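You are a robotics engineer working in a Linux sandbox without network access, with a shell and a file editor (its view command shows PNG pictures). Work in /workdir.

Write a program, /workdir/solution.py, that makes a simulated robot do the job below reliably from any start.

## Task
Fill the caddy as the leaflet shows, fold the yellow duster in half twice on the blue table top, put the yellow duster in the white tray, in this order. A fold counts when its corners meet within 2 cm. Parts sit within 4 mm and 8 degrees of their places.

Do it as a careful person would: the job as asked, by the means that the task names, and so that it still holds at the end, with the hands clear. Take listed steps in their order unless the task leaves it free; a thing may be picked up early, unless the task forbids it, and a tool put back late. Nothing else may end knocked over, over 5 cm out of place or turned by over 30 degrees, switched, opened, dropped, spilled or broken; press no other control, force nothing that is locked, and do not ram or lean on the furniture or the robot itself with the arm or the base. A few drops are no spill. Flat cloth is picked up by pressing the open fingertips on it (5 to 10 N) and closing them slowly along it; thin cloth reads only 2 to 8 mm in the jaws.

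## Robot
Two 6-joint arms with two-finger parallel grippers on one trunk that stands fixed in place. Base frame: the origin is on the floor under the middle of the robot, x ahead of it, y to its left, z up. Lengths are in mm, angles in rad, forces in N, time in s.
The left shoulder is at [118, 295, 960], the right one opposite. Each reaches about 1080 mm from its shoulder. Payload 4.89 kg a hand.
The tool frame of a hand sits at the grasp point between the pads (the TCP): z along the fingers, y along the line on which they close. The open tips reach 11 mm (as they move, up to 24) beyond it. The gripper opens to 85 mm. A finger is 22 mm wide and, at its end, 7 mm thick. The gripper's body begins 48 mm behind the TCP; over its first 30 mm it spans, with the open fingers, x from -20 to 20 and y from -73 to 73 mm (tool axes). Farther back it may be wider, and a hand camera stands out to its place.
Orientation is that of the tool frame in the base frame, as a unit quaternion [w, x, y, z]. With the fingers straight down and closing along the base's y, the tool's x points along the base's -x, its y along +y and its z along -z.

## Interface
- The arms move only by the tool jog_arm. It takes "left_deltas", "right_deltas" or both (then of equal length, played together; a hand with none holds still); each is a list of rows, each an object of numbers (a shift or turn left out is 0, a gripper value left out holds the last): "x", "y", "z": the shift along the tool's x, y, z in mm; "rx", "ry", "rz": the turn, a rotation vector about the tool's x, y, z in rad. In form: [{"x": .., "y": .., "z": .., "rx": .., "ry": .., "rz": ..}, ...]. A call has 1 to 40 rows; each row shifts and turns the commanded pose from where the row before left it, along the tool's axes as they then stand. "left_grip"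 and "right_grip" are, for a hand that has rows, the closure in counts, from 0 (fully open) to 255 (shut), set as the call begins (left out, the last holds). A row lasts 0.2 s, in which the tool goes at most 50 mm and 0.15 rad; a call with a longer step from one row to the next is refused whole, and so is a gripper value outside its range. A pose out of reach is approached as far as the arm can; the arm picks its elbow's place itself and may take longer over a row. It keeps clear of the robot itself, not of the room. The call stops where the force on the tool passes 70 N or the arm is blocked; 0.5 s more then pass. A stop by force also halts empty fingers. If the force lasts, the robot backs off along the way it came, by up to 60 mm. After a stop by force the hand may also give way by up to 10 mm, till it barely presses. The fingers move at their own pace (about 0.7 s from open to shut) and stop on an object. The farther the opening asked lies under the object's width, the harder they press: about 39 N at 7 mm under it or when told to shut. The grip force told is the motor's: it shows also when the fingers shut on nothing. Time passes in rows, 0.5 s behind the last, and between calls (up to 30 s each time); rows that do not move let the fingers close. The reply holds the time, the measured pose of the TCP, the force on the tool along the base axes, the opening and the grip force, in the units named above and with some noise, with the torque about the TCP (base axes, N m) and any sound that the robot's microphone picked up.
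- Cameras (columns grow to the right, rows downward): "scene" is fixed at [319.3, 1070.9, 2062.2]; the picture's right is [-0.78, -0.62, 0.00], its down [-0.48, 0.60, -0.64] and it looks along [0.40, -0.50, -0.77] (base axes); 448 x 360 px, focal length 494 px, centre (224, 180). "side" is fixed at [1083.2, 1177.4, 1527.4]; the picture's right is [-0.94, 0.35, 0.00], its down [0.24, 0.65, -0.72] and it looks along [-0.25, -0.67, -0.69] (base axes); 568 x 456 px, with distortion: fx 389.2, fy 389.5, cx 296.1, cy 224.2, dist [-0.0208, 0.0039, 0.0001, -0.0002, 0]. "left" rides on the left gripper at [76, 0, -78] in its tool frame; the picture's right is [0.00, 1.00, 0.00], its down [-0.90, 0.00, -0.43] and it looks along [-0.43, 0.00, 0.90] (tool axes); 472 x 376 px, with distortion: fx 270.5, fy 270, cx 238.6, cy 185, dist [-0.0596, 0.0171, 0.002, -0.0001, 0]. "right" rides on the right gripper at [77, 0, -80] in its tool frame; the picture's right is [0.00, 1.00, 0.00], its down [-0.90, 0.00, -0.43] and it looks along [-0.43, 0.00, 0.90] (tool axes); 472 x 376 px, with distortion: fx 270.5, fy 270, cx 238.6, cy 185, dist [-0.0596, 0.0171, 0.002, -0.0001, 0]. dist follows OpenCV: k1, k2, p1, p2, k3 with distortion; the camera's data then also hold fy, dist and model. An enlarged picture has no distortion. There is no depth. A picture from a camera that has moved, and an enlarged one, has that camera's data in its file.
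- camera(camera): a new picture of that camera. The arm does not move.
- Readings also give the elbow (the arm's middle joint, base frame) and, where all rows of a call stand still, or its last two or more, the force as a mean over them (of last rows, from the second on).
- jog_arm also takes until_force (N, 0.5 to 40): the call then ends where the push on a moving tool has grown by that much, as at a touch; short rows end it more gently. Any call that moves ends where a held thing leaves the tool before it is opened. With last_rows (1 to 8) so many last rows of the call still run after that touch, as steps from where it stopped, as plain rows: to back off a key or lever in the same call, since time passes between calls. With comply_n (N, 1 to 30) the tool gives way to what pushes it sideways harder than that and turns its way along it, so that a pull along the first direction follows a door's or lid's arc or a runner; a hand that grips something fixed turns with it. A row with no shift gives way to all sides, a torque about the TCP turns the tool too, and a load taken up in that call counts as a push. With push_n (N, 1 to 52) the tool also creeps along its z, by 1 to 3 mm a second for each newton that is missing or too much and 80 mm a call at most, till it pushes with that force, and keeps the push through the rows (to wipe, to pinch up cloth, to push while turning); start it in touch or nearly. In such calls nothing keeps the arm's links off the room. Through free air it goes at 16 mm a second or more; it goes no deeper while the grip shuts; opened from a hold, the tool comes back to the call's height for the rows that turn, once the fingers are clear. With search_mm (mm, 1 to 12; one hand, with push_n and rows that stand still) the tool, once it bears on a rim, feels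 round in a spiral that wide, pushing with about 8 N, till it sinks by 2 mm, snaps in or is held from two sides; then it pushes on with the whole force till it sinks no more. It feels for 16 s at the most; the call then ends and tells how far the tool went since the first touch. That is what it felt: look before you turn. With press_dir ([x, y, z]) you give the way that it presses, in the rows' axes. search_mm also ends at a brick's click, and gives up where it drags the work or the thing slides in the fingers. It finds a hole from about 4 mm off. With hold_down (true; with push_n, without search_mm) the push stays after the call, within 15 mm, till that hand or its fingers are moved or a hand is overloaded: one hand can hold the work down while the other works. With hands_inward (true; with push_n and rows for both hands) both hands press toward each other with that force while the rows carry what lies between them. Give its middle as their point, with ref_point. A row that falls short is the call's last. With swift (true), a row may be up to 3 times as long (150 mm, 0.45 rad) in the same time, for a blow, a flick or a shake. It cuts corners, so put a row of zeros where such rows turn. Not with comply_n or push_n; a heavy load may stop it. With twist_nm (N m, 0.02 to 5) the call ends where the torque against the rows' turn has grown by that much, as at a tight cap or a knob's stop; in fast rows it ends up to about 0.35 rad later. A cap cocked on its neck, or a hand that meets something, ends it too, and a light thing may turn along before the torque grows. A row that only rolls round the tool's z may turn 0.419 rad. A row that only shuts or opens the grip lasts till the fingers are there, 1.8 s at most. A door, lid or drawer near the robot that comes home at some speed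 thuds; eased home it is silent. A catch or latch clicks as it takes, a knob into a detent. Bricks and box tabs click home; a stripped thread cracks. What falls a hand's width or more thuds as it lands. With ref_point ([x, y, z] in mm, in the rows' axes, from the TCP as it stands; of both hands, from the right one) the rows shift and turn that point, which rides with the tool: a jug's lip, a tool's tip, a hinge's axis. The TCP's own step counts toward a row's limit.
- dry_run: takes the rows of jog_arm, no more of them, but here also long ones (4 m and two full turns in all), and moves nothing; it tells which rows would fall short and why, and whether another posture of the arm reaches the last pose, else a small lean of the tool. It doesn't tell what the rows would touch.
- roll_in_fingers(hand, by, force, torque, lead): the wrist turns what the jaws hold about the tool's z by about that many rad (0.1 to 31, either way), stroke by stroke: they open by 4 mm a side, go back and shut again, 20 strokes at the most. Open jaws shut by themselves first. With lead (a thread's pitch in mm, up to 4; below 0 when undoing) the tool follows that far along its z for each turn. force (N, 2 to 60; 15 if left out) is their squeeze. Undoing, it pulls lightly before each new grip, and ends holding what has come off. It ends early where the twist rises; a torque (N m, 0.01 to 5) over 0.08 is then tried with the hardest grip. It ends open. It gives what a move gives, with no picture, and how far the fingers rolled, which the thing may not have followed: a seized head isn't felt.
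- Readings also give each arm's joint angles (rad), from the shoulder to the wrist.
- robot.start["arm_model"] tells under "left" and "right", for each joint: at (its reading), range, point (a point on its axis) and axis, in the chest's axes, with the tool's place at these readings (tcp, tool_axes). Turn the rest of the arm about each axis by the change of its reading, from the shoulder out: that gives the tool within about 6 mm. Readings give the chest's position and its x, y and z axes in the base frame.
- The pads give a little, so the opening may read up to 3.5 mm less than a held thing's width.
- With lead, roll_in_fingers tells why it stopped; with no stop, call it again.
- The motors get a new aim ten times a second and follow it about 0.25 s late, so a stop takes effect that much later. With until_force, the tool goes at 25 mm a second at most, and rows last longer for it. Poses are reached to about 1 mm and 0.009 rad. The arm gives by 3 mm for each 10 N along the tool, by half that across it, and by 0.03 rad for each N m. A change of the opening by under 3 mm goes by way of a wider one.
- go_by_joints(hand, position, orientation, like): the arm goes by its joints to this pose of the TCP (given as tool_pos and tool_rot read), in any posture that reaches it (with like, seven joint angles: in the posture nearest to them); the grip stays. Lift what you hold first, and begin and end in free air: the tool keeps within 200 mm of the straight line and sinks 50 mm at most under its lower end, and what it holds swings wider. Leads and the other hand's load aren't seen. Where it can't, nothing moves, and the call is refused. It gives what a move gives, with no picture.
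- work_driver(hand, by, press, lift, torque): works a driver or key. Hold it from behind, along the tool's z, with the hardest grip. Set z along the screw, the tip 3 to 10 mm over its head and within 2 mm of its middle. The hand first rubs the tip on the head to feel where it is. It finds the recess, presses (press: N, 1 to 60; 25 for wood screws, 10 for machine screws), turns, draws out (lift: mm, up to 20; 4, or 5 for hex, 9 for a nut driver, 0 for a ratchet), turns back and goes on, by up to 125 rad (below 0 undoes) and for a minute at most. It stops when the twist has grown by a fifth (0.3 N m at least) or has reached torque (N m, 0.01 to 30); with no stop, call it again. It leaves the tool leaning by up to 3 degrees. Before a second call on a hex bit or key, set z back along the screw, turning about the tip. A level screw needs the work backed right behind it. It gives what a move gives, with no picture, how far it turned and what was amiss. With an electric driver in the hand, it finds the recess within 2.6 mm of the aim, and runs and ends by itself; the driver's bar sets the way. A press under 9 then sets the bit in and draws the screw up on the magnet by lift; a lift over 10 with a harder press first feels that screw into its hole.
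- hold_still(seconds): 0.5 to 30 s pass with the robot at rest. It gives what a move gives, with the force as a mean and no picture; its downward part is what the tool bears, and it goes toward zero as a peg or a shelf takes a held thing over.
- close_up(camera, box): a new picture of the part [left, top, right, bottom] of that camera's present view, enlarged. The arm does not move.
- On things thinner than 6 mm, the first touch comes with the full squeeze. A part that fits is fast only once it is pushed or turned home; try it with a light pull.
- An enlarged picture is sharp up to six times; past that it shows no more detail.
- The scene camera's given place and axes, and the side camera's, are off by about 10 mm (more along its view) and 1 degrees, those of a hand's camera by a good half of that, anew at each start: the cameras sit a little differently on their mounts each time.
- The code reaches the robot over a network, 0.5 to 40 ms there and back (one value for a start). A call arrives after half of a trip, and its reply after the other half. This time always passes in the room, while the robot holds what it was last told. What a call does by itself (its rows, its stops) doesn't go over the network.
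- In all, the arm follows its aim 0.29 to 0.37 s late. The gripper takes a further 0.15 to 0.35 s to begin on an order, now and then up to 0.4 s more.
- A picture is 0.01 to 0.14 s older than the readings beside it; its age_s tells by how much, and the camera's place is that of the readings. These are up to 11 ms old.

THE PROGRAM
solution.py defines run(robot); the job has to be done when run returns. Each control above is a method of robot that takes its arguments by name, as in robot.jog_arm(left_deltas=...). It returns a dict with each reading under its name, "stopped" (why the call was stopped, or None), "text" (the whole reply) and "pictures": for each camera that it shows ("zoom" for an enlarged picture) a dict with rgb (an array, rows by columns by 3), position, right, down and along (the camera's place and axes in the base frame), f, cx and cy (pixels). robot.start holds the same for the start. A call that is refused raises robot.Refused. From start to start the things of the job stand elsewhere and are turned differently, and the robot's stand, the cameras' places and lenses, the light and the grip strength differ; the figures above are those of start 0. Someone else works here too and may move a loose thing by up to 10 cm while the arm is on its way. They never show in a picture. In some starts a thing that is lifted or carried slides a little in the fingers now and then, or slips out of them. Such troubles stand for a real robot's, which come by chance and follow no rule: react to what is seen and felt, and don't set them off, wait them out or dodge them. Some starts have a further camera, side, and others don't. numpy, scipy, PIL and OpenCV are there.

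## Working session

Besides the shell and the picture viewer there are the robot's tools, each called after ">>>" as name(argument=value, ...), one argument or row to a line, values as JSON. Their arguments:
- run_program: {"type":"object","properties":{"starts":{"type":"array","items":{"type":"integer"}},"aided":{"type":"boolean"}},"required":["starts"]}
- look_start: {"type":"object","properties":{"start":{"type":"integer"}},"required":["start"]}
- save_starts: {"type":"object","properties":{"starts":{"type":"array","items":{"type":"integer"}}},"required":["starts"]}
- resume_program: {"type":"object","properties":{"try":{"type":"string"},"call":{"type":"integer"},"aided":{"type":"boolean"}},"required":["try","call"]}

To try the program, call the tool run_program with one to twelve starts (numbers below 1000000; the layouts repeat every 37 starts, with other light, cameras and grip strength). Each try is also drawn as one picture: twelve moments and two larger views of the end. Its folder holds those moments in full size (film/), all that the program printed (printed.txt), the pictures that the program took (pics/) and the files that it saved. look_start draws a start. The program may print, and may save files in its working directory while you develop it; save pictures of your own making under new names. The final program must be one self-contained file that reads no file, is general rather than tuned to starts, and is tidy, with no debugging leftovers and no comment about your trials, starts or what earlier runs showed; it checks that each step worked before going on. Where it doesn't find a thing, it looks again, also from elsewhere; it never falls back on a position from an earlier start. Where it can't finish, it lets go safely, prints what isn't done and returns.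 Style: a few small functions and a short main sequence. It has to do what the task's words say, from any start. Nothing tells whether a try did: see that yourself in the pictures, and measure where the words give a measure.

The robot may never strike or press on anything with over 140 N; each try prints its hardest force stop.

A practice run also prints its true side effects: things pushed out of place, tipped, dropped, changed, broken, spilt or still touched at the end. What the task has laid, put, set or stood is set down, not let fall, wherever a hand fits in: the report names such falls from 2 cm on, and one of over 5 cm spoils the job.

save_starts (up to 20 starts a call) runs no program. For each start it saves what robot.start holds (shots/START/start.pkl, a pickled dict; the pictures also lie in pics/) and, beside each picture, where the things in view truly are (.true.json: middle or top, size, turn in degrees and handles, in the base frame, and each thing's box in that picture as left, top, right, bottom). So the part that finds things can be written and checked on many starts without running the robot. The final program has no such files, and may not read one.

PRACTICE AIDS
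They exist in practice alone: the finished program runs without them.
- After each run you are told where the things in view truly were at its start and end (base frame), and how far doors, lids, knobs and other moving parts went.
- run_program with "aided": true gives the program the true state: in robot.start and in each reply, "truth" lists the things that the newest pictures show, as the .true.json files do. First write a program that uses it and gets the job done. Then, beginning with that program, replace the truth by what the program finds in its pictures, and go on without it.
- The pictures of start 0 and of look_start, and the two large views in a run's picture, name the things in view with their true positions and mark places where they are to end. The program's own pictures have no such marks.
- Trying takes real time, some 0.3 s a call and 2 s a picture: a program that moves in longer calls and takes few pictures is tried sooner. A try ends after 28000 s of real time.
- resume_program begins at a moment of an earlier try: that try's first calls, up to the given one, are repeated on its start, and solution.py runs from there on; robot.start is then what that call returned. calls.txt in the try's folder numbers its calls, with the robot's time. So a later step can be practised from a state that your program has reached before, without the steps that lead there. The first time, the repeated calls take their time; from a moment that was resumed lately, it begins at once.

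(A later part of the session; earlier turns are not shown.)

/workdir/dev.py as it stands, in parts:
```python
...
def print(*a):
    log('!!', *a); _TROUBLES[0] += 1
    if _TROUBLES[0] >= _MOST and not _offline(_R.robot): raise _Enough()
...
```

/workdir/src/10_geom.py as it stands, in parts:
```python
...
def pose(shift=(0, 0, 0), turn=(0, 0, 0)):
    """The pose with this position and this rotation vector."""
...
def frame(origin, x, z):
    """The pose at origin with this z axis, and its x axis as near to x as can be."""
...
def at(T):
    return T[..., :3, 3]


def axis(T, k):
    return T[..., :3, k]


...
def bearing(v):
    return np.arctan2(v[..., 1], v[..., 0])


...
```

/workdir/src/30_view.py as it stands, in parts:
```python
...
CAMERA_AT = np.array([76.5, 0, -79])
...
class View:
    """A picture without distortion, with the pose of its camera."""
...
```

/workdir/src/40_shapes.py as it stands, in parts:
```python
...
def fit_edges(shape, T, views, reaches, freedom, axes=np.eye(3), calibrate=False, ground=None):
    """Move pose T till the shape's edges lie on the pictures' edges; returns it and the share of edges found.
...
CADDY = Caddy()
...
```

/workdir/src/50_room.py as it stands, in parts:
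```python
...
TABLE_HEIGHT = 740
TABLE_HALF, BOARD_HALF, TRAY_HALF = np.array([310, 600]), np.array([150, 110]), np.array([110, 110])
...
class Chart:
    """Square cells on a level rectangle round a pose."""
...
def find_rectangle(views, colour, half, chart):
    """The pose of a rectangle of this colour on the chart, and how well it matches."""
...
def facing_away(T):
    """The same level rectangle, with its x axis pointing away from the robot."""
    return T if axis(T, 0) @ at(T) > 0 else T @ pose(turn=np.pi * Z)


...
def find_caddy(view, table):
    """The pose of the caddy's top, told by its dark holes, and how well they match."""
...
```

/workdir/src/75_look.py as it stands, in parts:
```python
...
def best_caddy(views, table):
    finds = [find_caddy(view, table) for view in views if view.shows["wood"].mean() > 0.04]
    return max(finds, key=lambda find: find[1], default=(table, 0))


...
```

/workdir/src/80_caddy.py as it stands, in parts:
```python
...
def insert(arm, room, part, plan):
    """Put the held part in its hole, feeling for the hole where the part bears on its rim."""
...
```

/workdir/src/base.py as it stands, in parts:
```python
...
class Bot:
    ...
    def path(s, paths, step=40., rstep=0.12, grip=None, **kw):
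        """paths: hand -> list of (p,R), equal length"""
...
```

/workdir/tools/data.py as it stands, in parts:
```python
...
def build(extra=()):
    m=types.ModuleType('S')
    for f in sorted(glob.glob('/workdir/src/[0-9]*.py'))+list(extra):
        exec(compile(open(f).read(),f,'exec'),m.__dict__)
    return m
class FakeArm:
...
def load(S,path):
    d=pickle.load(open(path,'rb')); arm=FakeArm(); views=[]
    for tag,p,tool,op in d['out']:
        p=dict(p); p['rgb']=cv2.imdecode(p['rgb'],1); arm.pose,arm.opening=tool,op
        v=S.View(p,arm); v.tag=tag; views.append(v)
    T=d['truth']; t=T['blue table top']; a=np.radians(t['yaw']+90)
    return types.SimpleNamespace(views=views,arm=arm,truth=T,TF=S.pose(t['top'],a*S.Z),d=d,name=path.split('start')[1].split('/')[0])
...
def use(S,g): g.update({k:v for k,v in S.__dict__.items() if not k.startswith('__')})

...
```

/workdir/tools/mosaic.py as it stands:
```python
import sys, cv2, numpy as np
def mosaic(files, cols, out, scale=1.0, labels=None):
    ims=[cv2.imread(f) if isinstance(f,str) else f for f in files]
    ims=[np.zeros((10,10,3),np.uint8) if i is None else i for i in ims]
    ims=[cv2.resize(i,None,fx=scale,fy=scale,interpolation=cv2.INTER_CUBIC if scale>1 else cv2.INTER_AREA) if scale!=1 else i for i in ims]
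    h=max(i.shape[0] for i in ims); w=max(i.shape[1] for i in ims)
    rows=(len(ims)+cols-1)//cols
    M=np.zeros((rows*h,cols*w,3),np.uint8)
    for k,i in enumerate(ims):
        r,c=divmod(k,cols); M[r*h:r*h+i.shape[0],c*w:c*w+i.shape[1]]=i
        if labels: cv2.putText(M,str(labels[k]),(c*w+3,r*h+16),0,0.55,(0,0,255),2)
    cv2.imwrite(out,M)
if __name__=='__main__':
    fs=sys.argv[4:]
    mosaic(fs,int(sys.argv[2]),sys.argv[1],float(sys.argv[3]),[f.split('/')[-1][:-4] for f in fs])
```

>>> run_program(
  starts=[303,304,305,306,307,308,309,310,311,312,313,314],
  aided=false,
)

```text
start 303: the program ran to its end; ended at 2071 s after 1104 calls; force stops 0; side effects: none; picture: runs/052_start303/film.png
truly, at the start (base frame, mm): cleaner bottle middle [730.0, 492.0, 788.0], turned -90.0 degrees; oil bottle middle [720.0, 360.0, 788.0], turned -25.0 degrees; graphite tube middle [730.0, 425.0, 794.0], turned -90.0 degrees; wheel gauge middle [587.0, 400.0, 751.0], turned 139.0 degrees; grease pot middle [815.0, 203.0, 757.0], turned 7.0 degrees; abrasive block middle [730.0, 200.0, 756.0], turned -85.0 degrees; wheel brush middle [661.0, 404.0, 767.0], turned -16.0 degrees; yellow duster middle [723.0, 95.0, 758.0], its own corners [[765.0, 120.0, 741.0], [810.0, 53.0, 763.0], [641.0, 91.0, 741.0], [654.0, 184.0, 741.0]], 23% lying open; blue table top top [880.0, 150.0, 740.0], turned -90.0 degrees; white tray inside top [770.0, -251.0, 744.0], turned -94.0 degrees; small parts board middle [765.0, 420.0, 744.0], turned -90.0 degrees; white tray middle [770.0, -251.0, 751.0], turned -94.0 degrees; track care caddy middle [848.0, 420.0, 760.0], turned -90.0 degrees
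truly, at the end (base frame, mm): cleaner bottle middle [868.0, 487.0, 796.0], turned -94.0 degrees; oil bottle middle [872.0, 429.0, 796.0], turned -30.0 degrees; graphite tube middle [875.0, 387.0, 802.0], turned -62.0 degrees; wheel gauge middle [965.0, 258.0, 747.0], turned -3.0 degrees; grease pot middle [814.0, 484.0, 774.0], turned 38.0 degrees; abrasive block middle [819.0, 422.0, 773.0], turned -85.0 degrees; wheel brush middle [824.0, 354.0, 775.0], turned -86.0 degrees; yellow duster middle [678.0, 115.0, 745.0], its own corners [[595.0, 251.0, 741.0], [594.0, 242.0, 743.0], [604.0, -20.0, 756.0], [602.0, -21.0, 741.0]], 42% lying open; blue table top top [880.0, 150.0, 740.0], turned -90.0 degrees; white tray inside top [770.0, -251.0, 744.0], turned -94.0 degrees
the duster lies too near to the abrasive block
the fingers took [0.  2.9] mm of the duster
the fingers took [0.  2.4] mm of the duster
a move stopped in row 3 (left hand): the held thing left the tool; the commanded pose is now the measured one
a move stopped in row 3 (left hand): the held thing left the tool; the commanded pose is now the measured one
a move stopped in row 3 (left hand): the held thing left the tool; the commanded pose is now the measured one
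a move fell short
the fingers took [ 2.8 10.7] mm of the duster
the fingers took [0.] mm of the duster
the fingers took [ 2.5 10. ] mm of the duster
the fingers took [3.5 9.4] mm of the duster
Not done: the duster does not lie folded twice in the tray

start 304: the program ran to its end; ended at 1232 s after 713 calls; force stops 0; side effects: none; picture: runs/052_start304/film.png
truly, at the start (base frame, mm): cleaner bottle middle [899.0, -133.0, 788.0], turned -135.0 degrees; oil bottle middle [827.0, -384.0, 779.0], turned 130.0 degrees; graphite tube middle [852.0, -180.0, 794.0], turned -135.0 degrees; wheel gauge middle [577.0, -255.0, 757.0], turned -150.0 degrees; grease pot middle [712.0, -391.0, 757.0], turned -42.0 degrees; abrasive block middle [750.0, -108.0, 763.0], turned -177.0 degrees; wheel brush middle [818.0, -215.0, 767.0], turned -162.0 degrees; yellow duster middle [611.0, -410.0, 758.0], its own corners [[662.0, -420.0, 741.0], [643.0, -501.0, 763.0], [553.0, -350.0, 741.0], [636.0, -301.0, 741.0]], 23% lying open; blue table top top [764.0, -481.0, 740.0], turned -135.0 degrees; white tray inside top [431.0, -729.0, 744.0], turned -159.0 degrees; white tray middle [431.0, -729.0, 751.0], turned -159.0 degrees; model shunter middle [633.0, 725.0, 794.0], turned -45.0 degrees; green t-shirt middle [862.0, -621.0, 775.0], its own corners (two of the hem, then the upper outer ends) [[808.0, -561.0, 742.0], [875.0, -602.0, 741.0], [804.0, -702.0, 741.0], [871.0, -527.0, 743.0]], the middle of its top edge [890.0, -723.0, 742.0], 18% lying open; open wagon middle [763.0, 594.0, 785.0], turned -45.0 degrees
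truly, at the end (base frame, mm): cleaner bottle middle [997.0, -239.0, 796.0], turned -151.0 degrees; oil bottle middle [954.0, -280.0, 796.0], turned 135.0 degrees; graphite tube middle [927.0, -310.0, 802.0], turned -148.0 degrees; wheel gauge middle [896.0, -339.0, 774.0], turned -135.0 degrees; grease pot middle [959.0, -201.0, 774.0], turned -39.0 degrees; abrasive block middle [916.0, -245.0, 773.0], turned -136.0 degrees; wheel brush middle [867.0, -294.0, 775.0], turned -135.0 degrees; yellow duster middle [431.0, -730.0, 748.0], its own corners [[536.0, -773.0, 745.0], [539.0, -767.0, 745.0], [540.0, -768.0, 749.0], [525.0, -771.0, 750.0]], 26% lying open; blue table top top [764.0, -481.0, 740.0], turned -135.0 degrees; white tray inside top [431.0, -729.0, 744.0], turned -159.0 degrees
the duster lies too near to the grease pot
the fingers took [2.7 3.6] mm of the duster
Done

start 305: the program ran to its end; ended at 2263 s after 1228 calls; force stops 0; side effects: none; picture: runs/052_start305/film.png
truly, at the start (base frame, mm): cleaner bottle middle [829.0, -203.0, 788.0], turned -135.0 degrees; oil bottle middle [634.0, -322.0, 752.0], turned 128.0 degrees; graphite tube middle [781.0, -251.0, 794.0], turned -135.0 degrees; wheel gauge middle [782.0, -58.0, 757.0], turned -10.0 degrees; grease pot middle [541.0, -328.0, 757.0], turned -76.0 degrees; abrasive block middle [657.0, -374.0, 756.0], turned 62.0 degrees; wheel brush middle [717.0, -240.0, 767.0], turned 105.0 degrees; yellow duster middle [543.0, -480.0, 758.0], its own corners [[591.0, -491.0, 741.0], [575.0, -570.0, 763.0], [483.0, -424.0, 741.0], [557.0, -368.0, 741.0]], 23% lying open; blue table top top [693.0, -551.0, 740.0], turned -135.0 degrees; white tray inside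 top [364.0, -770.0, 744.0], turned -143.0 degrees; white tray middle [364.0, -770.0, 751.0], turned -143.0 degrees
truly, at the end (base frame, mm): cleaner bottle middle [927.0, -310.0, 796.0], turned -142.0 degrees; oil bottle middle [885.0, -351.0, 796.0], turned 1.0 degrees; graphite tube middle [857.0, -380.0, 802.0], turned -142.0 degrees; wheel gauge middle [825.0, -410.0, 774.0], turned -135.0 degrees; grease pot middle [889.0, -271.0, 774.0], turned -80.0 degrees; abrasive block middle [846.0, -316.0, 773.0], turned 45.0 degrees; wheel brush middle [797.0, -364.0, 775.0], turned 45.0 degrees; yellow duster middle [540.0, -436.0, 744.0], its own corners [[601.0, -277.0, 746.0], [589.0, -273.0, 748.0], [374.0, -481.0, 745.0], [380.0, -482.0, 741.0]], 45% lying open; blue table top top [693.0, -551.0, 740.0], turned -135.0 degrees; white tray inside top [364.0, -770.0, 744.0], turned -143.0 degrees
the duster lies too near to the grease pot
the fingers did not close on the grease pot
a move fell short
a move stopped in row 3 (right hand): the held thing left the tool; the commanded pose is now the measured one
a move stopped in row 3 (right hand): the held thing left the tool; the commanded pose is now the measured one
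the fingers took [3.1 9.3] mm of the duster
the fingers took [ 3.6 10.2] mm of the duster
the fingers took [0.] mm of the duster
a move fell short
the fingers took [0.] mm of the duster
the fingers took [2.8 3.6] mm of the duster
the hands cannot get to the duster
Not done: the duster does not lie folded twice in the tray

start 306: the program ran to its end; ended at 1644 s after 925 calls; force stops 0; side effects: none; picture: runs/052_start306/film.png
truly, at the start (base frame, mm): cleaner bottle middle [730.0, 592.0, 788.0], turned -90.0 degrees; oil bottle middle [680.0, 435.0, 788.0], turned -23.0 degrees; graphite tube middle [730.0, 525.0, 794.0], turned -90.0 degrees; wheel gauge middle [650.0, 600.0, 766.0], turned -90.0 degrees; grease pot middle [743.0, 311.0, 757.0], turned -134.0 degrees; abrasive block middle [614.0, 362.0, 756.0], turned 76.0 degrees; wheel brush middle [617.0, 460.0, 767.0], turned 89.0 degrees; yellow duster middle [723.0, 195.0, 758.0], its own corners [[765.0, 220.0, 741.0], [810.0, 153.0, 763.0], [641.0, 191.0, 741.0], [654.0, 284.0, 741.0]], 23% lying open; blue table top top [880.0, 250.0, 740.0], turned -90.0 degrees; white tray inside top [829.0, -156.0, 744.0], turned -83.0 degrees; small parts board middle [765.0, 520.0, 744.0], turned -90.0 degrees; white tray middle [829.0, -156.0, 751.0], turned -83.0 degrees
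truly, at the end (base frame, mm): cleaner bottle middle [872.0, 589.0, 796.0], turned -87.0 degrees; oil bottle middle [873.0, 531.0, 796.0], turned -15.0 degrees; graphite tube middle [873.0, 489.0, 802.0], turned -71.0 degrees; wheel gauge middle [874.0, 447.0, 774.0], turned -89.0 degrees; grease pot middle [819.0, 587.0, 774.0], turned -118.0 degrees; abrasive block middle [820.0, 525.0, 773.0], turned 92.0 degrees; wheel brush middle [821.0, 458.0, 775.0], turned 91.0 degrees; yellow duster middle [824.0, -150.0, 748.0], its own corners [[737.0, -81.0, 763.0], [739.0, -76.0, 754.0], [736.0, -81.0, 745.0], [748.0, -101.0, 774.0]], 26% lying open; blue table top top [880.0, 250.0, 740.0], turned -90.0 degrees; white tray inside top [829.0, -156.0, 744.0], turned -83.0 degrees
the fingers took [0.  1.5] mm of the duster
the fingers took [2.3 9.6] mm of the duster
the fingers took [2.4 3.5] mm of the duster
the hands cannot get to the duster
the hands cannot get to the duster
the hands cannot get to the duster
the hands cannot get to the duster
a move fell short
a move fell short
a move fell short
a move fell short
a move fell short
a move fell short
a move fell short
a move fell short
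a move fell short
a move fell short
a move fell short
a move fell short
Not done: the duster does not lie folded twice in the tray

start 307: the program ran to its end; ended at 1227 s after 692 calls; force stops 0; side effects: none; picture: runs/052_start307/film.png
truly, at the start (base frame, mm): cleaner bottle middle [593.0, -364.0, 779.0], turned -56.0 degrees; oil bottle middle [592.0, -277.0, 779.0], turned -166.0 degrees; graphite tube middle [817.0, -215.0, 794.0], turned -135.0 degrees; wheel gauge middle [752.0, -68.0, 757.0], turned -61.0 degrees; grease pot middle [736.0, -285.0, 766.0], turned 163.0 degrees; abrasive block middle [755.0, -150.0, 765.0], turned -135.0 degrees; wheel brush middle [683.0, -163.0, 763.0], turned 117.0 degrees; yellow duster middle [579.0, -442.0, 759.0], its own corners [[626.0, -456.0, 741.0], [609.0, -534.0, 763.0], [527.0, -388.0, 741.0], [578.0, -331.0, 786.0]], 22% lying open; blue table top top [729.0, -516.0, 740.0], turned -135.0 degrees; white tray inside top [398.0, -701.0, 744.0], turned -160.0 degrees; white tray middle [398.0, -701.0, 751.0], turned -160.0 degrees; small parts board middle [838.0, -244.0, 744.0], turned -135.0 degrees
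truly, at the end (base frame, mm): cleaner bottle middle [962.0, -273.0, 796.0], turned -46.0 degrees; oil bottle middle [921.0, -315.0, 796.0], turned -163.0 degrees; graphite tube middle [892.0, -346.0, 802.0], turned -134.0 degrees; wheel gauge middle [863.0, -375.0, 774.0], turned -135.0 degrees; grease pot middle [924.0, -238.0, 774.0], turned 168.0 degrees; abrasive block middle [882.0, -281.0, 773.0], turned -134.0 degrees; wheel brush middle [833.0, -329.0, 775.0], turned -135.0 degrees; yellow duster middle [409.0, -698.0, 748.0], its own corners [[507.0, -749.0, 758.0], [517.0, -741.0, 749.0], [515.0, -740.0, 747.0], [509.0, -742.0, 745.0]], 27% lying open; blue table top top [729.0, -516.0, 740.0], turned -135.0 degrees; white tray inside top [398.0, -701.0, 744.0], turned -160.0 degrees; model shunter middle [597.0, 690.0, 794.0], turned -45.0 degrees; white tray middle [398.0, -701.0, 751.0], turned -160.0 degrees; open wagon middle [728.0, 559.0, 785.0], turned -45.0 degrees
the duster lies too near to the cleaner bottle
the fingers took [3.6 3.6] mm of the duster
Done

start 308: the program ran to its end; ended at 2268 s after 1173 calls; force stops 0; side effects: none; picture: runs/052_start308/film.png
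truly, at the start (base frame, mm): cleaner bottle middle [829.0, -203.0, 788.0], turned -135.0 degrees; oil bottle middle [613.0, -336.0, 779.0], turned -123.0 degrees; graphite tube middle [781.0, -251.0, 794.0], turned -135.0 degrees; wheel gauge middle [709.0, -254.0, 766.0], turned 164.0 degrees; grease pot middle [671.0, -184.0, 763.0], turned -140.0 degrees; abrasive block middle [685.0, -370.0, 750.0], turned 168.0 degrees; wheel brush middle [541.0, -330.0, 758.0], turned 31.0 degrees; yellow duster middle [543.0, -480.0, 758.0], its own corners [[591.0, -491.0, 741.0], [575.0, -570.0, 763.0], [483.0, -424.0, 741.0], [557.0, -368.0, 741.0]], 23% lying open; blue table top top [693.0, -551.0, 740.0], turned -135.0 degrees; white tray inside top [419.0, -744.0, 744.0], turned -127.0 degrees; white tray middle [419.0, -744.0, 751.0], turned -127.0 degrees
truly, at the end (base frame, mm): cleaner bottle middle [926.0, -311.0, 796.0], turned -141.0 degrees; oil bottle middle [885.0, -351.0, 796.0], turned -127.0 degrees; graphite tube middle [854.0, -381.0, 802.0], turned -131.0 degrees; wheel gauge middle [826.0, -410.0, 774.0], turned 45.0 degrees; grease pot middle [888.0, -273.0, 774.0], turned -140.0 degrees; abrasive block middle [844.0, -316.0, 773.0], turned -134.0 degrees; wheel brush middle [796.0, -365.0, 775.0], turned 45.0 degrees; yellow duster middle [559.0, -508.0, 746.0], its own corners [[602.0, -694.0, 762.0], [447.0, -541.0, 754.0], [601.0, -273.0, 751.0], [446.0, -505.0, 741.0]], 42% lying open; blue table top top [693.0, -551.0, 740.0], turned -135.0 degrees; white tray inside top [392.0, -749.0, 744.0], turned -128.0 degrees
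the fingers took [2.2 3.8] mm of the duster
a move stopped in row 3 (right hand): the held thing left the tool; the commanded pose is now the measured one
a move stopped in row 19 (left hand): the held thing left the tool; the commanded pose is now the measured one
a move stopped in row 3 (left hand): the held thing left the tool; the commanded pose is now the measured one
Not done: the duster does not lie folded twice in the tray

start 309: the program ran to its end; ended at 89 s after 61 calls; force stops 0; side effects: none; picture: runs/052_start309/film.png
truly, at the start (base frame, mm): cleaner bottle middle [730.0, 492.0, 788.0], turned -90.0 degrees; oil bottle middle [682.0, 374.0, 788.0], turned -169.0 degrees; graphite tube middle [730.0, 425.0, 794.0], turned -90.0 degrees; wheel gauge middle [596.0, 338.0, 757.0], turned 139.0 degrees; grease pot middle [669.0, 163.0, 757.0], turned 154.0 degrees; abrasive block middle [640.0, 428.0, 765.0], turned -90.0 degrees; wheel brush middle [607.0, 228.0, 758.0], turned 99.0 degrees; yellow duster middle [721.0, 96.0, 759.0], its own corners [[765.0, 120.0, 741.0], [809.0, 53.0, 763.0], [647.0, 95.0, 741.0], [632.0, 181.0, 741.0]], 24% lying open; blue table top top [880.0, 150.0, 740.0], turned -90.0 degrees; white tray inside top [816.0, -235.0, 744.0], turned -65.0 degrees; small parts board middle [765.0, 420.0, 744.0], turned -90.0 degrees; track care caddy middle [848.0, 420.0, 760.0], turned -90.0 degrees; white tray middle [816.0, -235.0, 751.0], turned -65.0 degrees
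truly, at the end (base frame, mm): cleaner bottle middle [730.0, 492.0, 788.0], turned -90.0 degrees; oil bottle middle [682.0, 374.0, 788.0], turned -169.0 degrees; graphite tube middle [730.0, 425.0, 794.0], turned -90.0 degrees; wheel gauge middle [596.0, 338.0, 757.0], turned 139.0 degrees; grease pot middle [669.0, 163.0, 757.0], turned 154.0 degrees; abrasive block middle [640.0, 428.0, 765.0], turned -90.0 degrees; wheel brush middle [607.0, 228.0, 758.0], turned 99.0 degrees; yellow duster middle [721.0, 96.0, 759.0], its own corners [[765.0, 120.0, 741.0], [809.0, 53.0, 763.0], [647.0, 95.0, 741.0], [632.0, 181.0, 741.0]], 24% lying open; blue table top top [880.0, 150.0, 740.0], turned -90.0 degrees; white tray inside top [816.0, -235.0, 744.0], turned -65.0 degrees; track care caddy middle [848.0, 420.0, 760.0], turned -90.0 degrees; caddy leaflet middle [1071.0, 507.0, 873.0], turned -89.0 degrees; small parts board middle [765.0, 420.0, 744.0], turned -90.0 degrees
Not done: all of the job, as the camera could not be calibrated on the caddy

start 310: the program ran to its end; ended at 1772 s after 963 calls; force stops 0; side effects: none; picture: runs/052_start310/film.png
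truly, at the start (base frame, mm): cleaner bottle middle [730.0, 492.0, 788.0], turned -90.0 degrees; oil bottle middle [760.0, 271.0, 752.0], turned 0.0 degrees; graphite tube middle [730.0, 425.0, 794.0], turned -90.0 degrees; wheel gauge middle [618.0, 274.0, 757.0], turned -64.0 degrees; grease pot middle [800.0, 209.0, 757.0], turned -57.0 degrees; abrasive block middle [711.0, 332.0, 765.0], turned -88.0 degrees; wheel brush middle [654.0, 362.0, 767.0], turned 69.0 degrees; yellow duster middle [723.0, 95.0, 758.0], its own corners [[765.0, 120.0, 741.0], [810.0, 53.0, 763.0], [641.0, 91.0, 741.0], [654.0, 184.0, 741.0]], 23% lying open; blue table top top [880.0, 150.0, 740.0], turned -90.0 degrees; white tray inside top [739.0, -254.0, 744.0], turned -93.0 degrees; white tray middle [739.0, -254.0, 751.0], turned -93.0 degrees; small parts board middle [765.0, 420.0, 744.0], turned -90.0 degrees
truly, at the end (base frame, mm): cleaner bottle middle [873.0, 486.0, 796.0], turned -85.0 degrees; oil bottle middle [871.0, 427.0, 796.0], turned 74.0 degrees; graphite tube middle [871.0, 386.0, 802.0], turned -67.0 degrees; wheel gauge middle [872.0, 343.0, 774.0], turned -91.0 degrees; grease pot middle [819.0, 485.0, 774.0], turned -37.0 degrees; abrasive block middle [819.0, 424.0, 773.0], turned -91.0 degrees; wheel brush middle [819.0, 355.0, 775.0], turned 90.0 degrees; yellow duster middle [739.0, -266.0, 749.0], its own corners [[672.0, -170.0, 745.0], [689.0, -188.0, 754.0], [680.0, -178.0, 745.0], [666.0, -185.0, 761.0]], 26% lying open; blue table top top [880.0, 150.0, 740.0], turned -90.0 degrees; white tray inside top [739.0, -254.0, 744.0], turned -93.0 degrees
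the fingers took [1.9 9.5] mm of the duster
the fingers took [0.] mm of the duster
the fingers took [0.  1.6] mm of the duster
the fingers took [0.1 2.7] mm of the duster
the fingers took [0.  2.5] mm of the duster
the fingers took [0.  2.8] mm of the duster
the fingers took [0. 3.] mm of the duster
a move fell short
the fingers took [2.5 7.6] mm of the duster
Not done: the duster's corners may not meet

start 311: the program ran to its end; ended at 1461 s after 806 calls; force stops 0; side effects: none; picture: runs/052_start311/film.png
truly, at the start (base frame, mm): cleaner bottle middle [593.0, 442.0, 779.0], turned -50.0 degrees; oil bottle middle [611.0, 381.0, 779.0], turned -110.0 degrees; graphite tube middle [730.0, 525.0, 794.0], turned -90.0 degrees; wheel gauge middle [678.0, 523.0, 766.0], turned 179.0 degrees; grease pot middle [706.0, 424.0, 766.0], turned 86.0 degrees; abrasive block middle [617.0, 504.0, 765.0], turned -155.0 degrees; wheel brush middle [604.0, 748.0, 758.0], turned -70.0 degrees; yellow duster middle [723.0, 195.0, 758.0], its own corners [[765.0, 220.0, 741.0], [810.0, 153.0, 763.0], [641.0, 191.0, 741.0], [654.0, 284.0, 741.0]], 23% lying open; blue table top top [880.0, 250.0, 740.0], turned -90.0 degrees; white tray inside top [815.0, -98.0, 744.0], turned -80.0 degrees; small parts board middle [765.0, 520.0, 744.0], turned -90.0 degrees; white tray middle [815.0, -98.0, 751.0], turned -80.0 degrees
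truly, at the end (base frame, mm): cleaner bottle middle [871.0, 584.0, 796.0], turned -29.0 degrees; oil bottle middle [871.0, 527.0, 796.0], turned -75.0 degrees; graphite tube middle [871.0, 485.0, 802.0], turned -67.0 degrees; wheel gauge middle [872.0, 443.0, 774.0], turned -89.0 degrees; grease pot middle [817.0, 585.0, 774.0], turned 86.0 degrees; abrasive block middle [818.0, 522.0, 773.0], turned -89.0 degrees; wheel brush middle [819.0, 454.0, 775.0], turned -89.0 degrees; yellow duster middle [821.0, -96.0, 748.0], its own corners [[738.0, -17.0, 757.0], [739.0, -30.0, 763.0], [733.0, -24.0, 749.0], [739.0, -19.0, 752.0]], 26% lying open; blue table top top [880.0, 250.0, 740.0], turned -90.0 degrees; white tray inside top [815.0, -98.0, 744.0], turned -80.0 degrees
Done

start 312: the program ran to its end; ended at 82 s after 61 calls; force stops 0; side effects: none; picture: runs/052_start312/film.png
truly, at the start (base frame, mm): cleaner bottle middle [864.0, -168.0, 788.0], turned -135.0 degrees; oil bottle middle [619.0, -388.0, 779.0], turned 159.0 degrees; graphite tube middle [817.0, -215.0, 794.0], turned -135.0 degrees; wheel gauge middle [729.0, -170.0, 766.0], turned 22.0 degrees; grease pot middle [753.0, -256.0, 766.0], turned 172.0 degrees; abrasive block middle [613.0, -251.0, 756.0], turned -125.0 degrees; wheel brush middle [772.0, -443.0, 758.0], turned -68.0 degrees; yellow duster middle [580.0, -442.0, 757.0], its own corners [[626.0, -456.0, 741.0], [610.0, -534.0, 763.0], [524.0, -389.0, 741.0], [616.0, -331.0, 741.0]], 23% lying open; blue table top top [729.0, -516.0, 740.0], turned -135.0 degrees; white tray inside top [332.0, -725.0, 744.0], turned -123.0 degrees; model shunter middle [597.0, 690.0, 794.0], turned -45.0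 degrees; open wagon middle [728.0, 559.0, 785.0], turned -45.0 degrees; white tray middle [332.0, -725.0, 751.0], turned -123.0 degrees; track rubber middle [785.0, 304.0, 760.0], turned -30.0 degrees
truly, at the end (base frame, mm): cleaner bottle middle [864.0, -168.0, 788.0], turned -135.0 degrees; oil bottle middle [619.0, -388.0, 779.0], turned 159.0 degrees; graphite tube middle [817.0, -215.0, 794.0], turned -135.0 degrees; wheel gauge middle [729.0, -170.0, 766.0], turned 22.0 degrees; grease pot middle [753.0, -256.0, 766.0], turned 172.0 degrees; abrasive block middle [613.0, -251.0, 756.0], turned -125.0 degrees; wheel brush middle [772.0, -443.0, 758.0], turned -68.0 degrees; yellow duster middle [580.0, -442.0, 757.0], its own corners [[626.0, -456.0, 741.0], [610.0, -534.0, 763.0], [524.0, -389.0, 741.0], [616.0, -331.0, 741.0]], 23% lying open; blue table top top [729.0, -516.0, 740.0], turned -135.0 degrees; white tray inside top [332.0, -725.0, 744.0], turned -123.0 degrees; track care caddy middle [897.0, -302.0, 760.0], turned -135.0 degrees; small parts board middle [838.0, -244.0, 744.0], turned -135.0 degrees; caddy leaflet middle [1100.0, -410.0, 873.0], turned -135.0 degrees; model shunter middle [597.0, 690.0, 794.0], turned -45.0 degrees; open wagon middle [728.0, 559.0, 785.0], turned -45.0 degrees
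Not done: all of the job, as the camera could not be calibrated on the caddy

start 313: the program ran to its end; ended at 1981 s after 1110 calls; force stops 0; side effects: none; picture: runs/052_start313/film.png
truly, at the start (base frame, mm): cleaner bottle middle [726.0, -237.0, 788.0], turned -160.0 degrees; oil bottle middle [655.0, -151.0, 752.0], turned 45.0 degrees; graphite tube middle [817.0, -215.0, 794.0], turned -135.0 degrees; wheel gauge middle [822.0, -261.0, 766.0], turned 83.0 degrees; grease pot middle [761.0, -304.0, 766.0], turned 12.0 degrees; abrasive block middle [614.0, -270.0, 756.0], turned 98.0 degrees; wheel brush middle [725.0, -129.0, 764.0], turned 136.0 degrees; yellow duster middle [579.0, -444.0, 758.0], its own corners [[626.0, -456.0, 741.0], [610.0, -535.0, 763.0], [518.0, -388.0, 741.0], [592.0, -332.0, 741.0]], 23% lying open; blue table top top [729.0, -516.0, 740.0], turned -135.0 degrees; white tray inside top [361.0, -677.0, 744.0], turned -129.0 degrees; white tray middle [361.0, -677.0, 751.0], turned -129.0 degrees
truly, at the end (base frame, mm): cleaner bottle middle [958.0, -274.0, 796.0], turned -160.0 degrees; oil bottle middle [917.0, -314.0, 796.0], turned 149.0 degrees; graphite tube middle [887.0, -344.0, 802.0], turned -149.0 degrees; wheel gauge middle [859.0, -373.0, 774.0], turned 44.0 degrees; grease pot middle [922.0, -237.0, 774.0], turned 9.0 degrees; abrasive block middle [878.0, -281.0, 773.0], turned -136.0 degrees; wheel brush middle [830.0, -327.0, 775.0], turned -135.0 degrees; yellow duster middle [357.0, -677.0, 749.0], its own corners [[471.0, -662.0, 749.0], [466.0, -675.0, 750.0], [467.0, -670.0, 754.0], [465.0, -652.0, 746.0]], 25% lying open; blue table top top [729.0, -516.0,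 740.0], turned -135.0 degrees; white tray inside top [361.0, -677.0, 744.0], turned -129.0 degrees; white tray middle [361.0, -677.0, 751.0], turned -129.0 degrees
the fingers took [0.2 1.4] mm of the duster
the fingers took [0.1 1.5] mm of the duster
the fingers took [0.  0.1] mm of the duster
the fingers took [0.2 1.4] mm of the duster
the fingers took [0. 0.] mm of the duster
the fingers took [2.3 2.9] mm of the duster
the fingers took [3.5 3.5] mm of the duster
the hands cannot get to the duster
Done

start 314: the program ran to its end; ended at 938 s after 555 calls; force stops 0; side effects: none; picture: runs/052_start314/film.png
truly, at the start (base frame, mm): cleaner bottle middle [829.0, -203.0, 788.0], turned -135.0 degrees; oil bottle middle [633.0, -399.0, 779.0], turned -160.0 degrees; graphite tube middle [781.0, -251.0, 794.0], turned -135.0 degrees; wheel gauge middle [674.0, -150.0, 757.0], turned -48.0 degrees; grease pot middle [589.0, -281.0, 757.0], turned 141.0 degrees; abrasive block middle [733.0, -302.0, 765.0], turned -92.0 degrees; wheel brush middle [838.0, -21.0, 758.0], turned -156.0 degrees; yellow duster middle [543.0, -480.0, 758.0], its own corners [[591.0, -491.0, 741.0], [575.0, -570.0, 763.0], [483.0, -424.0, 741.0], [557.0, -368.0, 741.0]], 23% lying open; blue table top top [693.0, -551.0, 740.0], turned -135.0 degrees; white tray inside top [362.0, -810.0, 744.0], turned -107.0 degrees; white tray middle [362.0, -810.0, 751.0], turned -107.0 degrees; green t-shirt middle [791.0, -692.0, 775.0], its own corners (two of the hem, then the upper outer ends) [[738.0, -632.0, 742.0], [804.0, -672.0, 741.0], [734.0, -773.0, 741.0], [800.0, -597.0, 743.0]], the middle of its top edge [820.0, -794.0, 742.0], 18% lying open
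truly, at the end (base frame, mm): cleaner bottle middle [926.0, -309.0, 796.0], turned -132.0 degrees; oil bottle middle [887.0, -350.0, 796.0], turned -155.0 degrees; graphite tube middle [856.0, -381.0, 802.0], turned -140.0 degrees; wheel gauge middle [827.0, -410.0, 774.0], turned -135.0 degrees; grease pot middle [890.0, -270.0, 774.0], turned 135.0 degrees; abrasive block middle [845.0, -315.0, 773.0], turned -135.0 degrees; wheel brush middle [798.0, -364.0, 775.0], turned -135.0 degrees; yellow duster middle [363.0, -814.0, 748.0], its own corners [[453.0, -765.0, 761.0], [442.0, -760.0, 747.0], [454.0, -746.0, 745.0], [452.0, -744.0, 745.0]], 26% lying open; blue table top top [693.0, -551.0, 740.0], turned -135.0 degrees; white tray inside top [362.0, -810.0, 744.0], turned -107.0 degrees; open wagon middle [693.0, 524.0, 785.0], turned -45.0 degrees
the fingers took [10.] mm of the duster
Done
```

```bash
cd /workdir; cat tools/pics.py | head -20; ls runs/052_start309/pics | head -50 | tr '\n' ' '; cat runs/052_start309/pics/0*5_*.json | head -c 900; cat > /tmp/m.py <<'E'
import sys,glob,cv2,numpy as np,re
def num(f): return int(f.split('/')[-1].split('_')[0])
def mos(files,cols,w,out,labels=None):
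    ims=[]
    for i,f in enumerate(files):
        im=cv2.imread(f); im=cv2.resize(im,(w,int(w*0.8)),interpolation=cv2.INTER_AREA); cv2.putText(im,labels[i] if labels else str(num(f)),(2,12),0,0.45,(255,255,255),1); ims.append(im)
    while len(ims)%cols: ims.append(0*ims[0])
    cv2.imwrite(out,np.vstack([np.hstack(ims[i:i+cols]) for i in range(0,len(ims),cols)]))
def pics(s): return sorted((f for f in glob.glob(f'/workdir/runs/052_start{s}/pics/*.png') if '/000_' not in f),key=num)
if __name__=='__main__':
    mos(pics(309)[:10]+pics(312)[:10],5,300,'/workdir/view/a.png')
E
python3 /tmp/m.py
```

```text
"""pics.py cols scale start:call ... : pictures of the given calls of the newest try at each start"""
import sys; sys.path.insert(0,'/workdir/tools')
from replay import *
F=[];L=[];C={}
for a in sys.argv[3:]:
    n,c=a.split(':'); d=trydir(int(n)) if '_' not in n else '/workdir/runs/'+n.replace('_','_start')
    R=C.setdefault(d,None) or records(d); C[d]=R
    lo,hi=(list(map(int,c.split('-')))*2)[:2]
    ks=[k for k in range(lo,min(hi+1,len(R))) if R[k][2].get('pictures')] or [max(k for k in range(lo+1) if R[k][2].get('pictures'))]
    for k in ks:
        for p in R[k][2]['pictures'].values(): F.append(p['file']); L.append(f'{n}:{k}')
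mosaic(F,int(sys.argv[1]),'/workdir/view/a.png',float(sys.argv[2]),L)
000_left.json 000_left.png 000_right.json 000_right.png 000_scene.json 000_scene.png 000_side.json 000_side.png 005_left.json 005_left.png 008_left.json 008_left.png 012_left.json 012_left.png 015_left.json 015_left.png 019_zoom.json 019_zoom.png 023_zoom.json 023_zoom.png 026_zoom.json 026_zoom.png 030_zoom.json 030_zoom.png 033_left.json 033_left.png 037_left.json 037_left.png 041_left.json 041_left.png 044_left.json 044_left.png 048_left.json 048_left.png 051_left.json 051_left.png 055_zoom.json 055_zoom.png 059_zoom.json 059_zoom.png 062_zoom.json 062_zoom.png 066_zoom.json 066_zoom.png 069_left.json 069_left.png 073_left.json 073_left.png {"position": [551.1, -177.2, 1211.7], "right": [-0.0227, 0.9904, -0.1362], "down": [0.8297, 0.0948, 0.5502], "along": [0.5578, -0.1005, -0.8239], "f": 270.5, "cx": 238.6, "cy": 185.0, "fy": 270.0, "dist": [-0.0596, 0.0171, 0.002, -0.0001, 0], "model": "radial", "age_s": 0.016}{"position": [554.3, 528.9, 1211.2], "right": [-0.0737, 0.9973, -0.0015], "down": [0.882, 0.0659, 0.4665], "along": [0.4653, 0.0331, -0.8845], "f": 270.5, "cx": 238.6, "cy": 185.0, "fy": 270.0, "dist": [-0.0596, 0.0171, 0.002, -0.0001, 0], "model": "radial", "age_s": 0.046}{"position": [819.7, 518.8, 1040.5], "right": [0.9639, 0.2663, -0.0036], "down": [0.2184, -0.7824, 0.5831], "along": [0.1525, -0.5629, -0.8124], "f": 549.1, "cx": 234.7, "cy": 317.8, "age_s": 0.016}
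```

View /workdir/view/a.png

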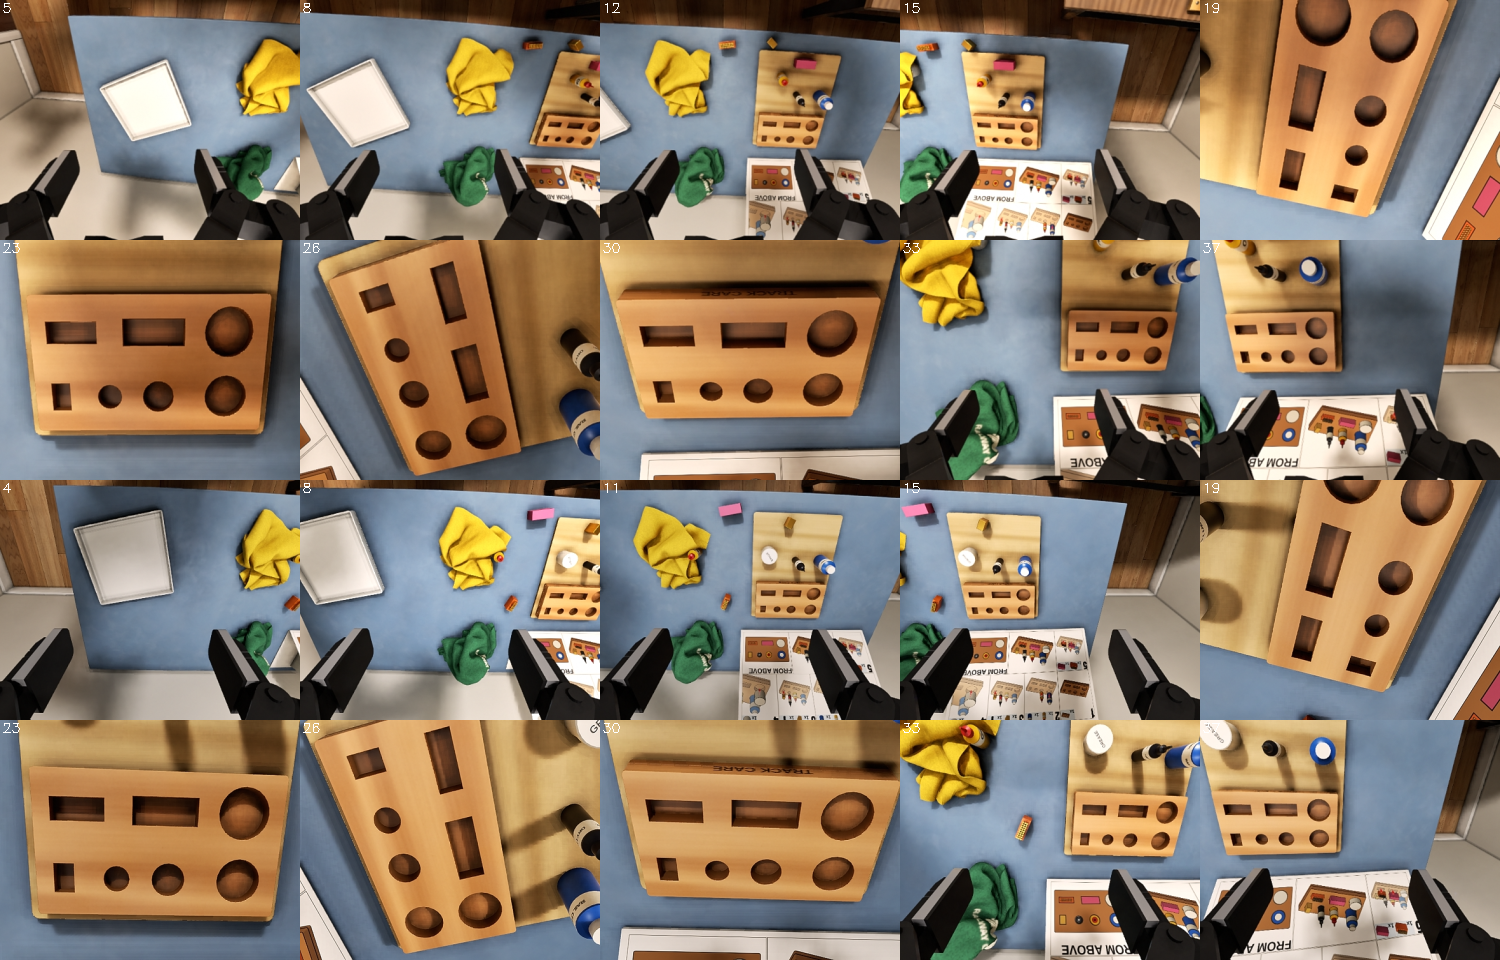

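```bash
cd /workdir; cat src/30_view.py
```

```text
# ---------------------------------------------------------------- pictures

CAMERA_AT = np.array([76.5, 0, -79])
CLEAR_SIGHT = unit([-0.23, 0, 1])


TABLE_TINT = np.array([0.81, 1, 1.21])

# Ranges of hue in degrees, of saturation and of brightness
COLOURS = {
    "table": (195, 228, 0.17, 0.5, 35, 999), "wood": (27, 52, 0.25, 0.7, 70, 999), "yellow": (33, 64, 0.66, 1, 45, 999),
    "blue": (208, 245, 0.5, 1, 25, 999), "red": (-12, 12, 0.55, 1, 45, 999), "black": (-60, 300, 0, 1, 0, 52),
    "white": (-60, 300, 0, 0.2, 85, 999), "pink": (-55, -4, 0.28, 1, 40, 999), "orange": (6, 27, 0.5, 1, 40, 999),
    "brass": (26, 110, 0.12, 1, 15, 999), "bristle": (8, 65, 0.45, 1, 15, 999), "brown": (0, 34, 0.2, 1, 0, 999),
}


class View:
    """A picture without distortion, with the pose of its camera."""

    def __init__(self, picture, arm=None, in_the_way=()):
        rgb, self.f, self.centre = picture["rgb"], picture["f"], np.array([picture["cx"], picture["cy"]])
        if "dist" in picture:
            lens = lambda fy: np.array([[self.f, 0, self.centre[0]], [0, fy, self.centre[1]], [0, 0, 1]])
            rgb = cv2.undistort(rgb, lens(picture["fy"]), np.array(picture["dist"], float), None, lens(self.f))
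        self.rgb, self.size, self.arm = rgb.astype(np.float32), np.array(rgb.shape[1::-1]), arm
        self.told = frame(np.array(picture["position"]), np.array(picture["right"]), np.array(picture["along"]))
        self.clear, self.balance = np.ones(rgb.shape[:2], np.float32), None
        for ball in in_the_way:
            if local(self.camera, ball)[2] > 0:
                self.clear[self.outline(ball[None], 100 / self.pixel_size(ball))] = 0
        if arm:
            for finger in finger_points(arm.opening):
                for piece in (finger[:, 2] > -28, (finger[:, 2] < -20) & (finger[:, 2] > -45)):
                    self.clear[self.outline(carry(arm.pose, finger[piece]), self.f / 40)] = 0
        self.sort_colours()

    def sort_colours(self):
        """Take out the colour cast, as the blue table shows it, and mark the pixels of each colour."""
        rgb = cv2.GaussianBlur(self.rgb, (0, 0), 0.7)
        owner = self.arm or self
        if owner.balance is None:
            tints = rgb[(rgb[..., 1] > 60) & (self.clear > 0)]
            tints = tints[np.argsort(tints[:, 2] / (tints[:, 0] + 1))][int(0.92 * len(tints)):]
            owner.balance = TABLE_TINT / np.median(tints / tints[:, 1:2], axis=0)
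        hsv = cv2.cvtColor(rgb * owner.balance.astype(np.float32), cv2.COLOR_RGB2HSV)
        hsv[..., 0] = (hsv[..., 0] + 60) % 360 - 60
        self.shows = {name: cv2.inRange(hsv, np.float32(r[::2]), np.float32(r[1::2])) > 0 for name, r in COLOURS.items()}

    @property
    def camera(self):
        return self.told @ self.arm.mount_error if self.arm else self.told

    def project(self, points):
        lens = np.array([[self.f, 0, self.centre[0], 0], [0, self.f, self.centre[1], 0], [0, 0, 1, 0]])
        matrix = np.float32(lens @ np.linalg.inv(self.camera))
        p = matrix[:, :3] @ np.float32(points).reshape(-1, 3).T + matrix[:, 3:]
        return (p[:2] / np.maximum(p[2], 1e-3)).T.reshape(np.shape(points)[:-1] + (2,))

    def on_plane(self, pixels, height):
        """Where the pixels' rays meet the level plane at this height."""
        rays = np.insert((pixels - self.centre) / self.f, 2, 1, axis=-1) @ self.camera[:3, :3].T
        return at(self.camera) + rays * (height - at(self.camera)[2]) / rays[..., 2:]

    def pixel_size(self, point):
        return norm(point - at(self.camera)) / self.f

    def outline(self, points, margin=0):
        """The pixels within the points' convex outline, grown by a margin in pixels."""
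        mask = np.zeros(self.rgb.shape[:2], np.uint8)
        hull = cv2.convexHull(np.clip(self.project(points), -9999, 9999).round().astype(np.int32))
        cv2.fillConvexPoly(mask, hull, 1)
        return cv2.distanceTransform(1 - mask, cv2.DIST_L2, 3) <= margin

    def without(self, solids):
        """The same picture, with the outlines of these solids left out."""
        view = copy.copy(self)
        for corners in solids:
            view.clear = view.clear * ~self.outline(corners, 1)
        return view


def sample(image, pixels):
    """The image's values at fractional pixels; zero outside of it."""
    flat = np.clip(pixels, -9, 9999).reshape(-1, 2).astype(np.float32)
    padded = np.resize(flat, (len(flat) // 1024 + 1, 1024, 2))
    values = cv2.remap(np.asarray(image, np.float32), padded, None, cv2.INTER_LINEAR)
    return values.reshape((-1,) + image.shape[2:])[:len(flat)].reshape(pixels.shape[:-1] + image.shape[2:])


def snap(arm, target=None, width=None):
    """A picture from the hand camera; with a target, enlarged to about this width round it."""
    arm.readings.update(arm.robot.hold_still(seconds=0.5))
    if target is None:
        return View(arm.robot.camera(camera=arm.name)["pictures"][arm.name], arm)
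    lens = arm.lens
    camera = arm.pose @ arm.camera_in_tool @ arm.mount_error
    p, size = local(camera, target), np.array(lens["rgb"].shape[1::-1])
    middle = np.array([lens["cx"], lens["cy"]]) + lens["f"] * p[:2] / p[2]
    half = size * np.clip(lens["f"] * width / p[2] / size[1], 1 / 6, 1) / 2
    middle = np.clip(middle, half, size - half)
    box = np.clip(np.r_[middle - half, middle + half], 0, np.r_[size, size])
    return View(arm.robot.close_up(camera=arm.name, box=box.tolist())["pictures"]["zoom"], arm)


def sight_pose(eye, target, yaw):
    """The tool pose that has the camera at eye and the target clear of the fingers in its picture."""
    upright = frame(np.zeros(3), -heading(np.float64(yaw)), -Z)
    now, wanted = upright[:3, :3] @ CLEAR_SIGHT, unit(target - eye)
    swing = unit(np.cross(now, wanted)) * np.arccos(np.clip(now @ wanted, -1, 1))
    return pose(eye, swing) @ upright @ pose(-CAMERA_AT)
```

```bash
cd /workdir; cat > /tmp/l.py <<'E'
import sys,json,time; sys.path.insert(0,'/workdir/tools'); sys.path.insert(0,'/tmp')
from data import *
from m import pics,num,mos
S=build(); use(S,globals()); np.set_printoptions(suppress=True,precision=2,linewidth=200)
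def pic(f):
    p=json.load(open(f[:-3]+'json')); p['rgb']=cv2.imread(f)[:,:,::-1].copy(); return p
def view(f,arm):
    p=pic(f); C=frame(np.array(p['position']),np.array(p['right']),np.array(p['along']))
    arm.pose=C@np.linalg.inv(frame(CAMERA_AT,Y,np.array([-.43,0,.9]))); arm.opening=85; return View(p,arm)
def rough(s):
    d=f'/workdir/runs/052_start{s}/pics/'; vs=[View(pic(d+f'000_{n}.png')) for n in('scene','side') if glob.glob(d+f'000_{n}.png')]
    return facing_away(find_rectangle(vs,"table",TABLE_HALF+20,Chart(pose((600,0,TABLE_HEIGHT)),(1300,1500),20))[0])
E
cat > /tmp/c.py <<'E'
from l import *
for s in map(int,sys.argv[1:]):
    arm=FakeArm(); V=[view(f,arm) for f in pics(s)[:10]]; table=rough(s)
    c0,m=best_caddy(V[:4],table); near=V[4:8]; views=V[:4]+V[8:]
    print(s,at(c0),np.degrees(bearing(axis(c0,0))),m)
    def t(name,*stages):
        arm.mount_error=np.eye(4); c=c0; t0=time.time()
        for vs,re in stages: c,e=fit_edges(CADDY,c,vs,re,(30,30,30,0,0,.1),calibrate=True)
        print(' ',name,at(c),'%.1f'%np.degrees(bearing(axis(c,0))),'%.2f'%fit_edges(CADDY,c,near,(1.5,),np.zeros(6))[1],at(arm.mount_error),np.degrees(Rotation.from_matrix(arm.mount_error[:3,:3]).as_rotvec()),'%.1fs'%(time.time()-t0))
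    t('now',(near+views,(12,12,9,9,6,6,4,3,2,1.5,1.5)))
    print('  per view',[ (at(T)-at(c0)).round().tolist()+[round(float(q))] for T,q in [find_caddy(v,table) for v in near]]) if setattr(arm,'mount_error',np.eye(4)) is None else 0
E
cd /tmp; python3 c.py 309 312 304 > o1 2>&1 &
cat > /tmp/d.py <<'E'
from l import *
for s in map(int,sys.argv[1:]):
    F=pics(s); J=[json.load(open(f[:-3]+'json')) for f in F]
    G=[f for i,(f,j) in enumerate(zip(F,J)) if i>12 and 'zoom' in f and j['position'][2]>1120]
    mos(G,9,200,f'/workdir/view/s{s}.png')
E
python3 d.py 303 305 306 308 310 313 314; wait; cat o1
```

```text
309 [848.61 407.25 771.  ] 2.0000000000000004 48.705715
  now [850.23 399.62 770.93] 0.0 0.38 [-9.66  3.05 -9.3 ] [0.18 0.4  0.51] 0.1s
  per view [[-12.0, 6.0, 0.0, 42], [2.0, -2.0, 0.0, 41], [12.0, 10.0, 0.0, 40], [2.0, -2.0, 0.0, 48]]
312 [ 878.04 -305.23  771.  ] -43.99999999999999 48.85893
  now [ 883.29 -300.15  768.26] -44.9 0.34 [-3.25 -7.82  8.65] [-0.63  0.81 -0.56] 0.1s
  per view [[14.0, 14.0, 0.0, 38], [6.0, 3.0, 0.0, 42], [14.0, -8.0, 0.0, 49], [4.0, 4.0, 0.0, 45]]
304 [ 932.97 -260.57  771.  ] -43.99999999999999 50.36116
  now [ 932.24 -266.81  771.24] -45.0 0.86 [-3.83 -0.71 -2.33] [-0.45 -0.25 -0.03] 0.2s
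  per view [[4.0, -7.0, 0.0, 50], [1.0, -1.0, 0.0, 55], [-4.0, -1.0, 0.0, 45], [1.0, -1.0, 0.0, 54]]
```

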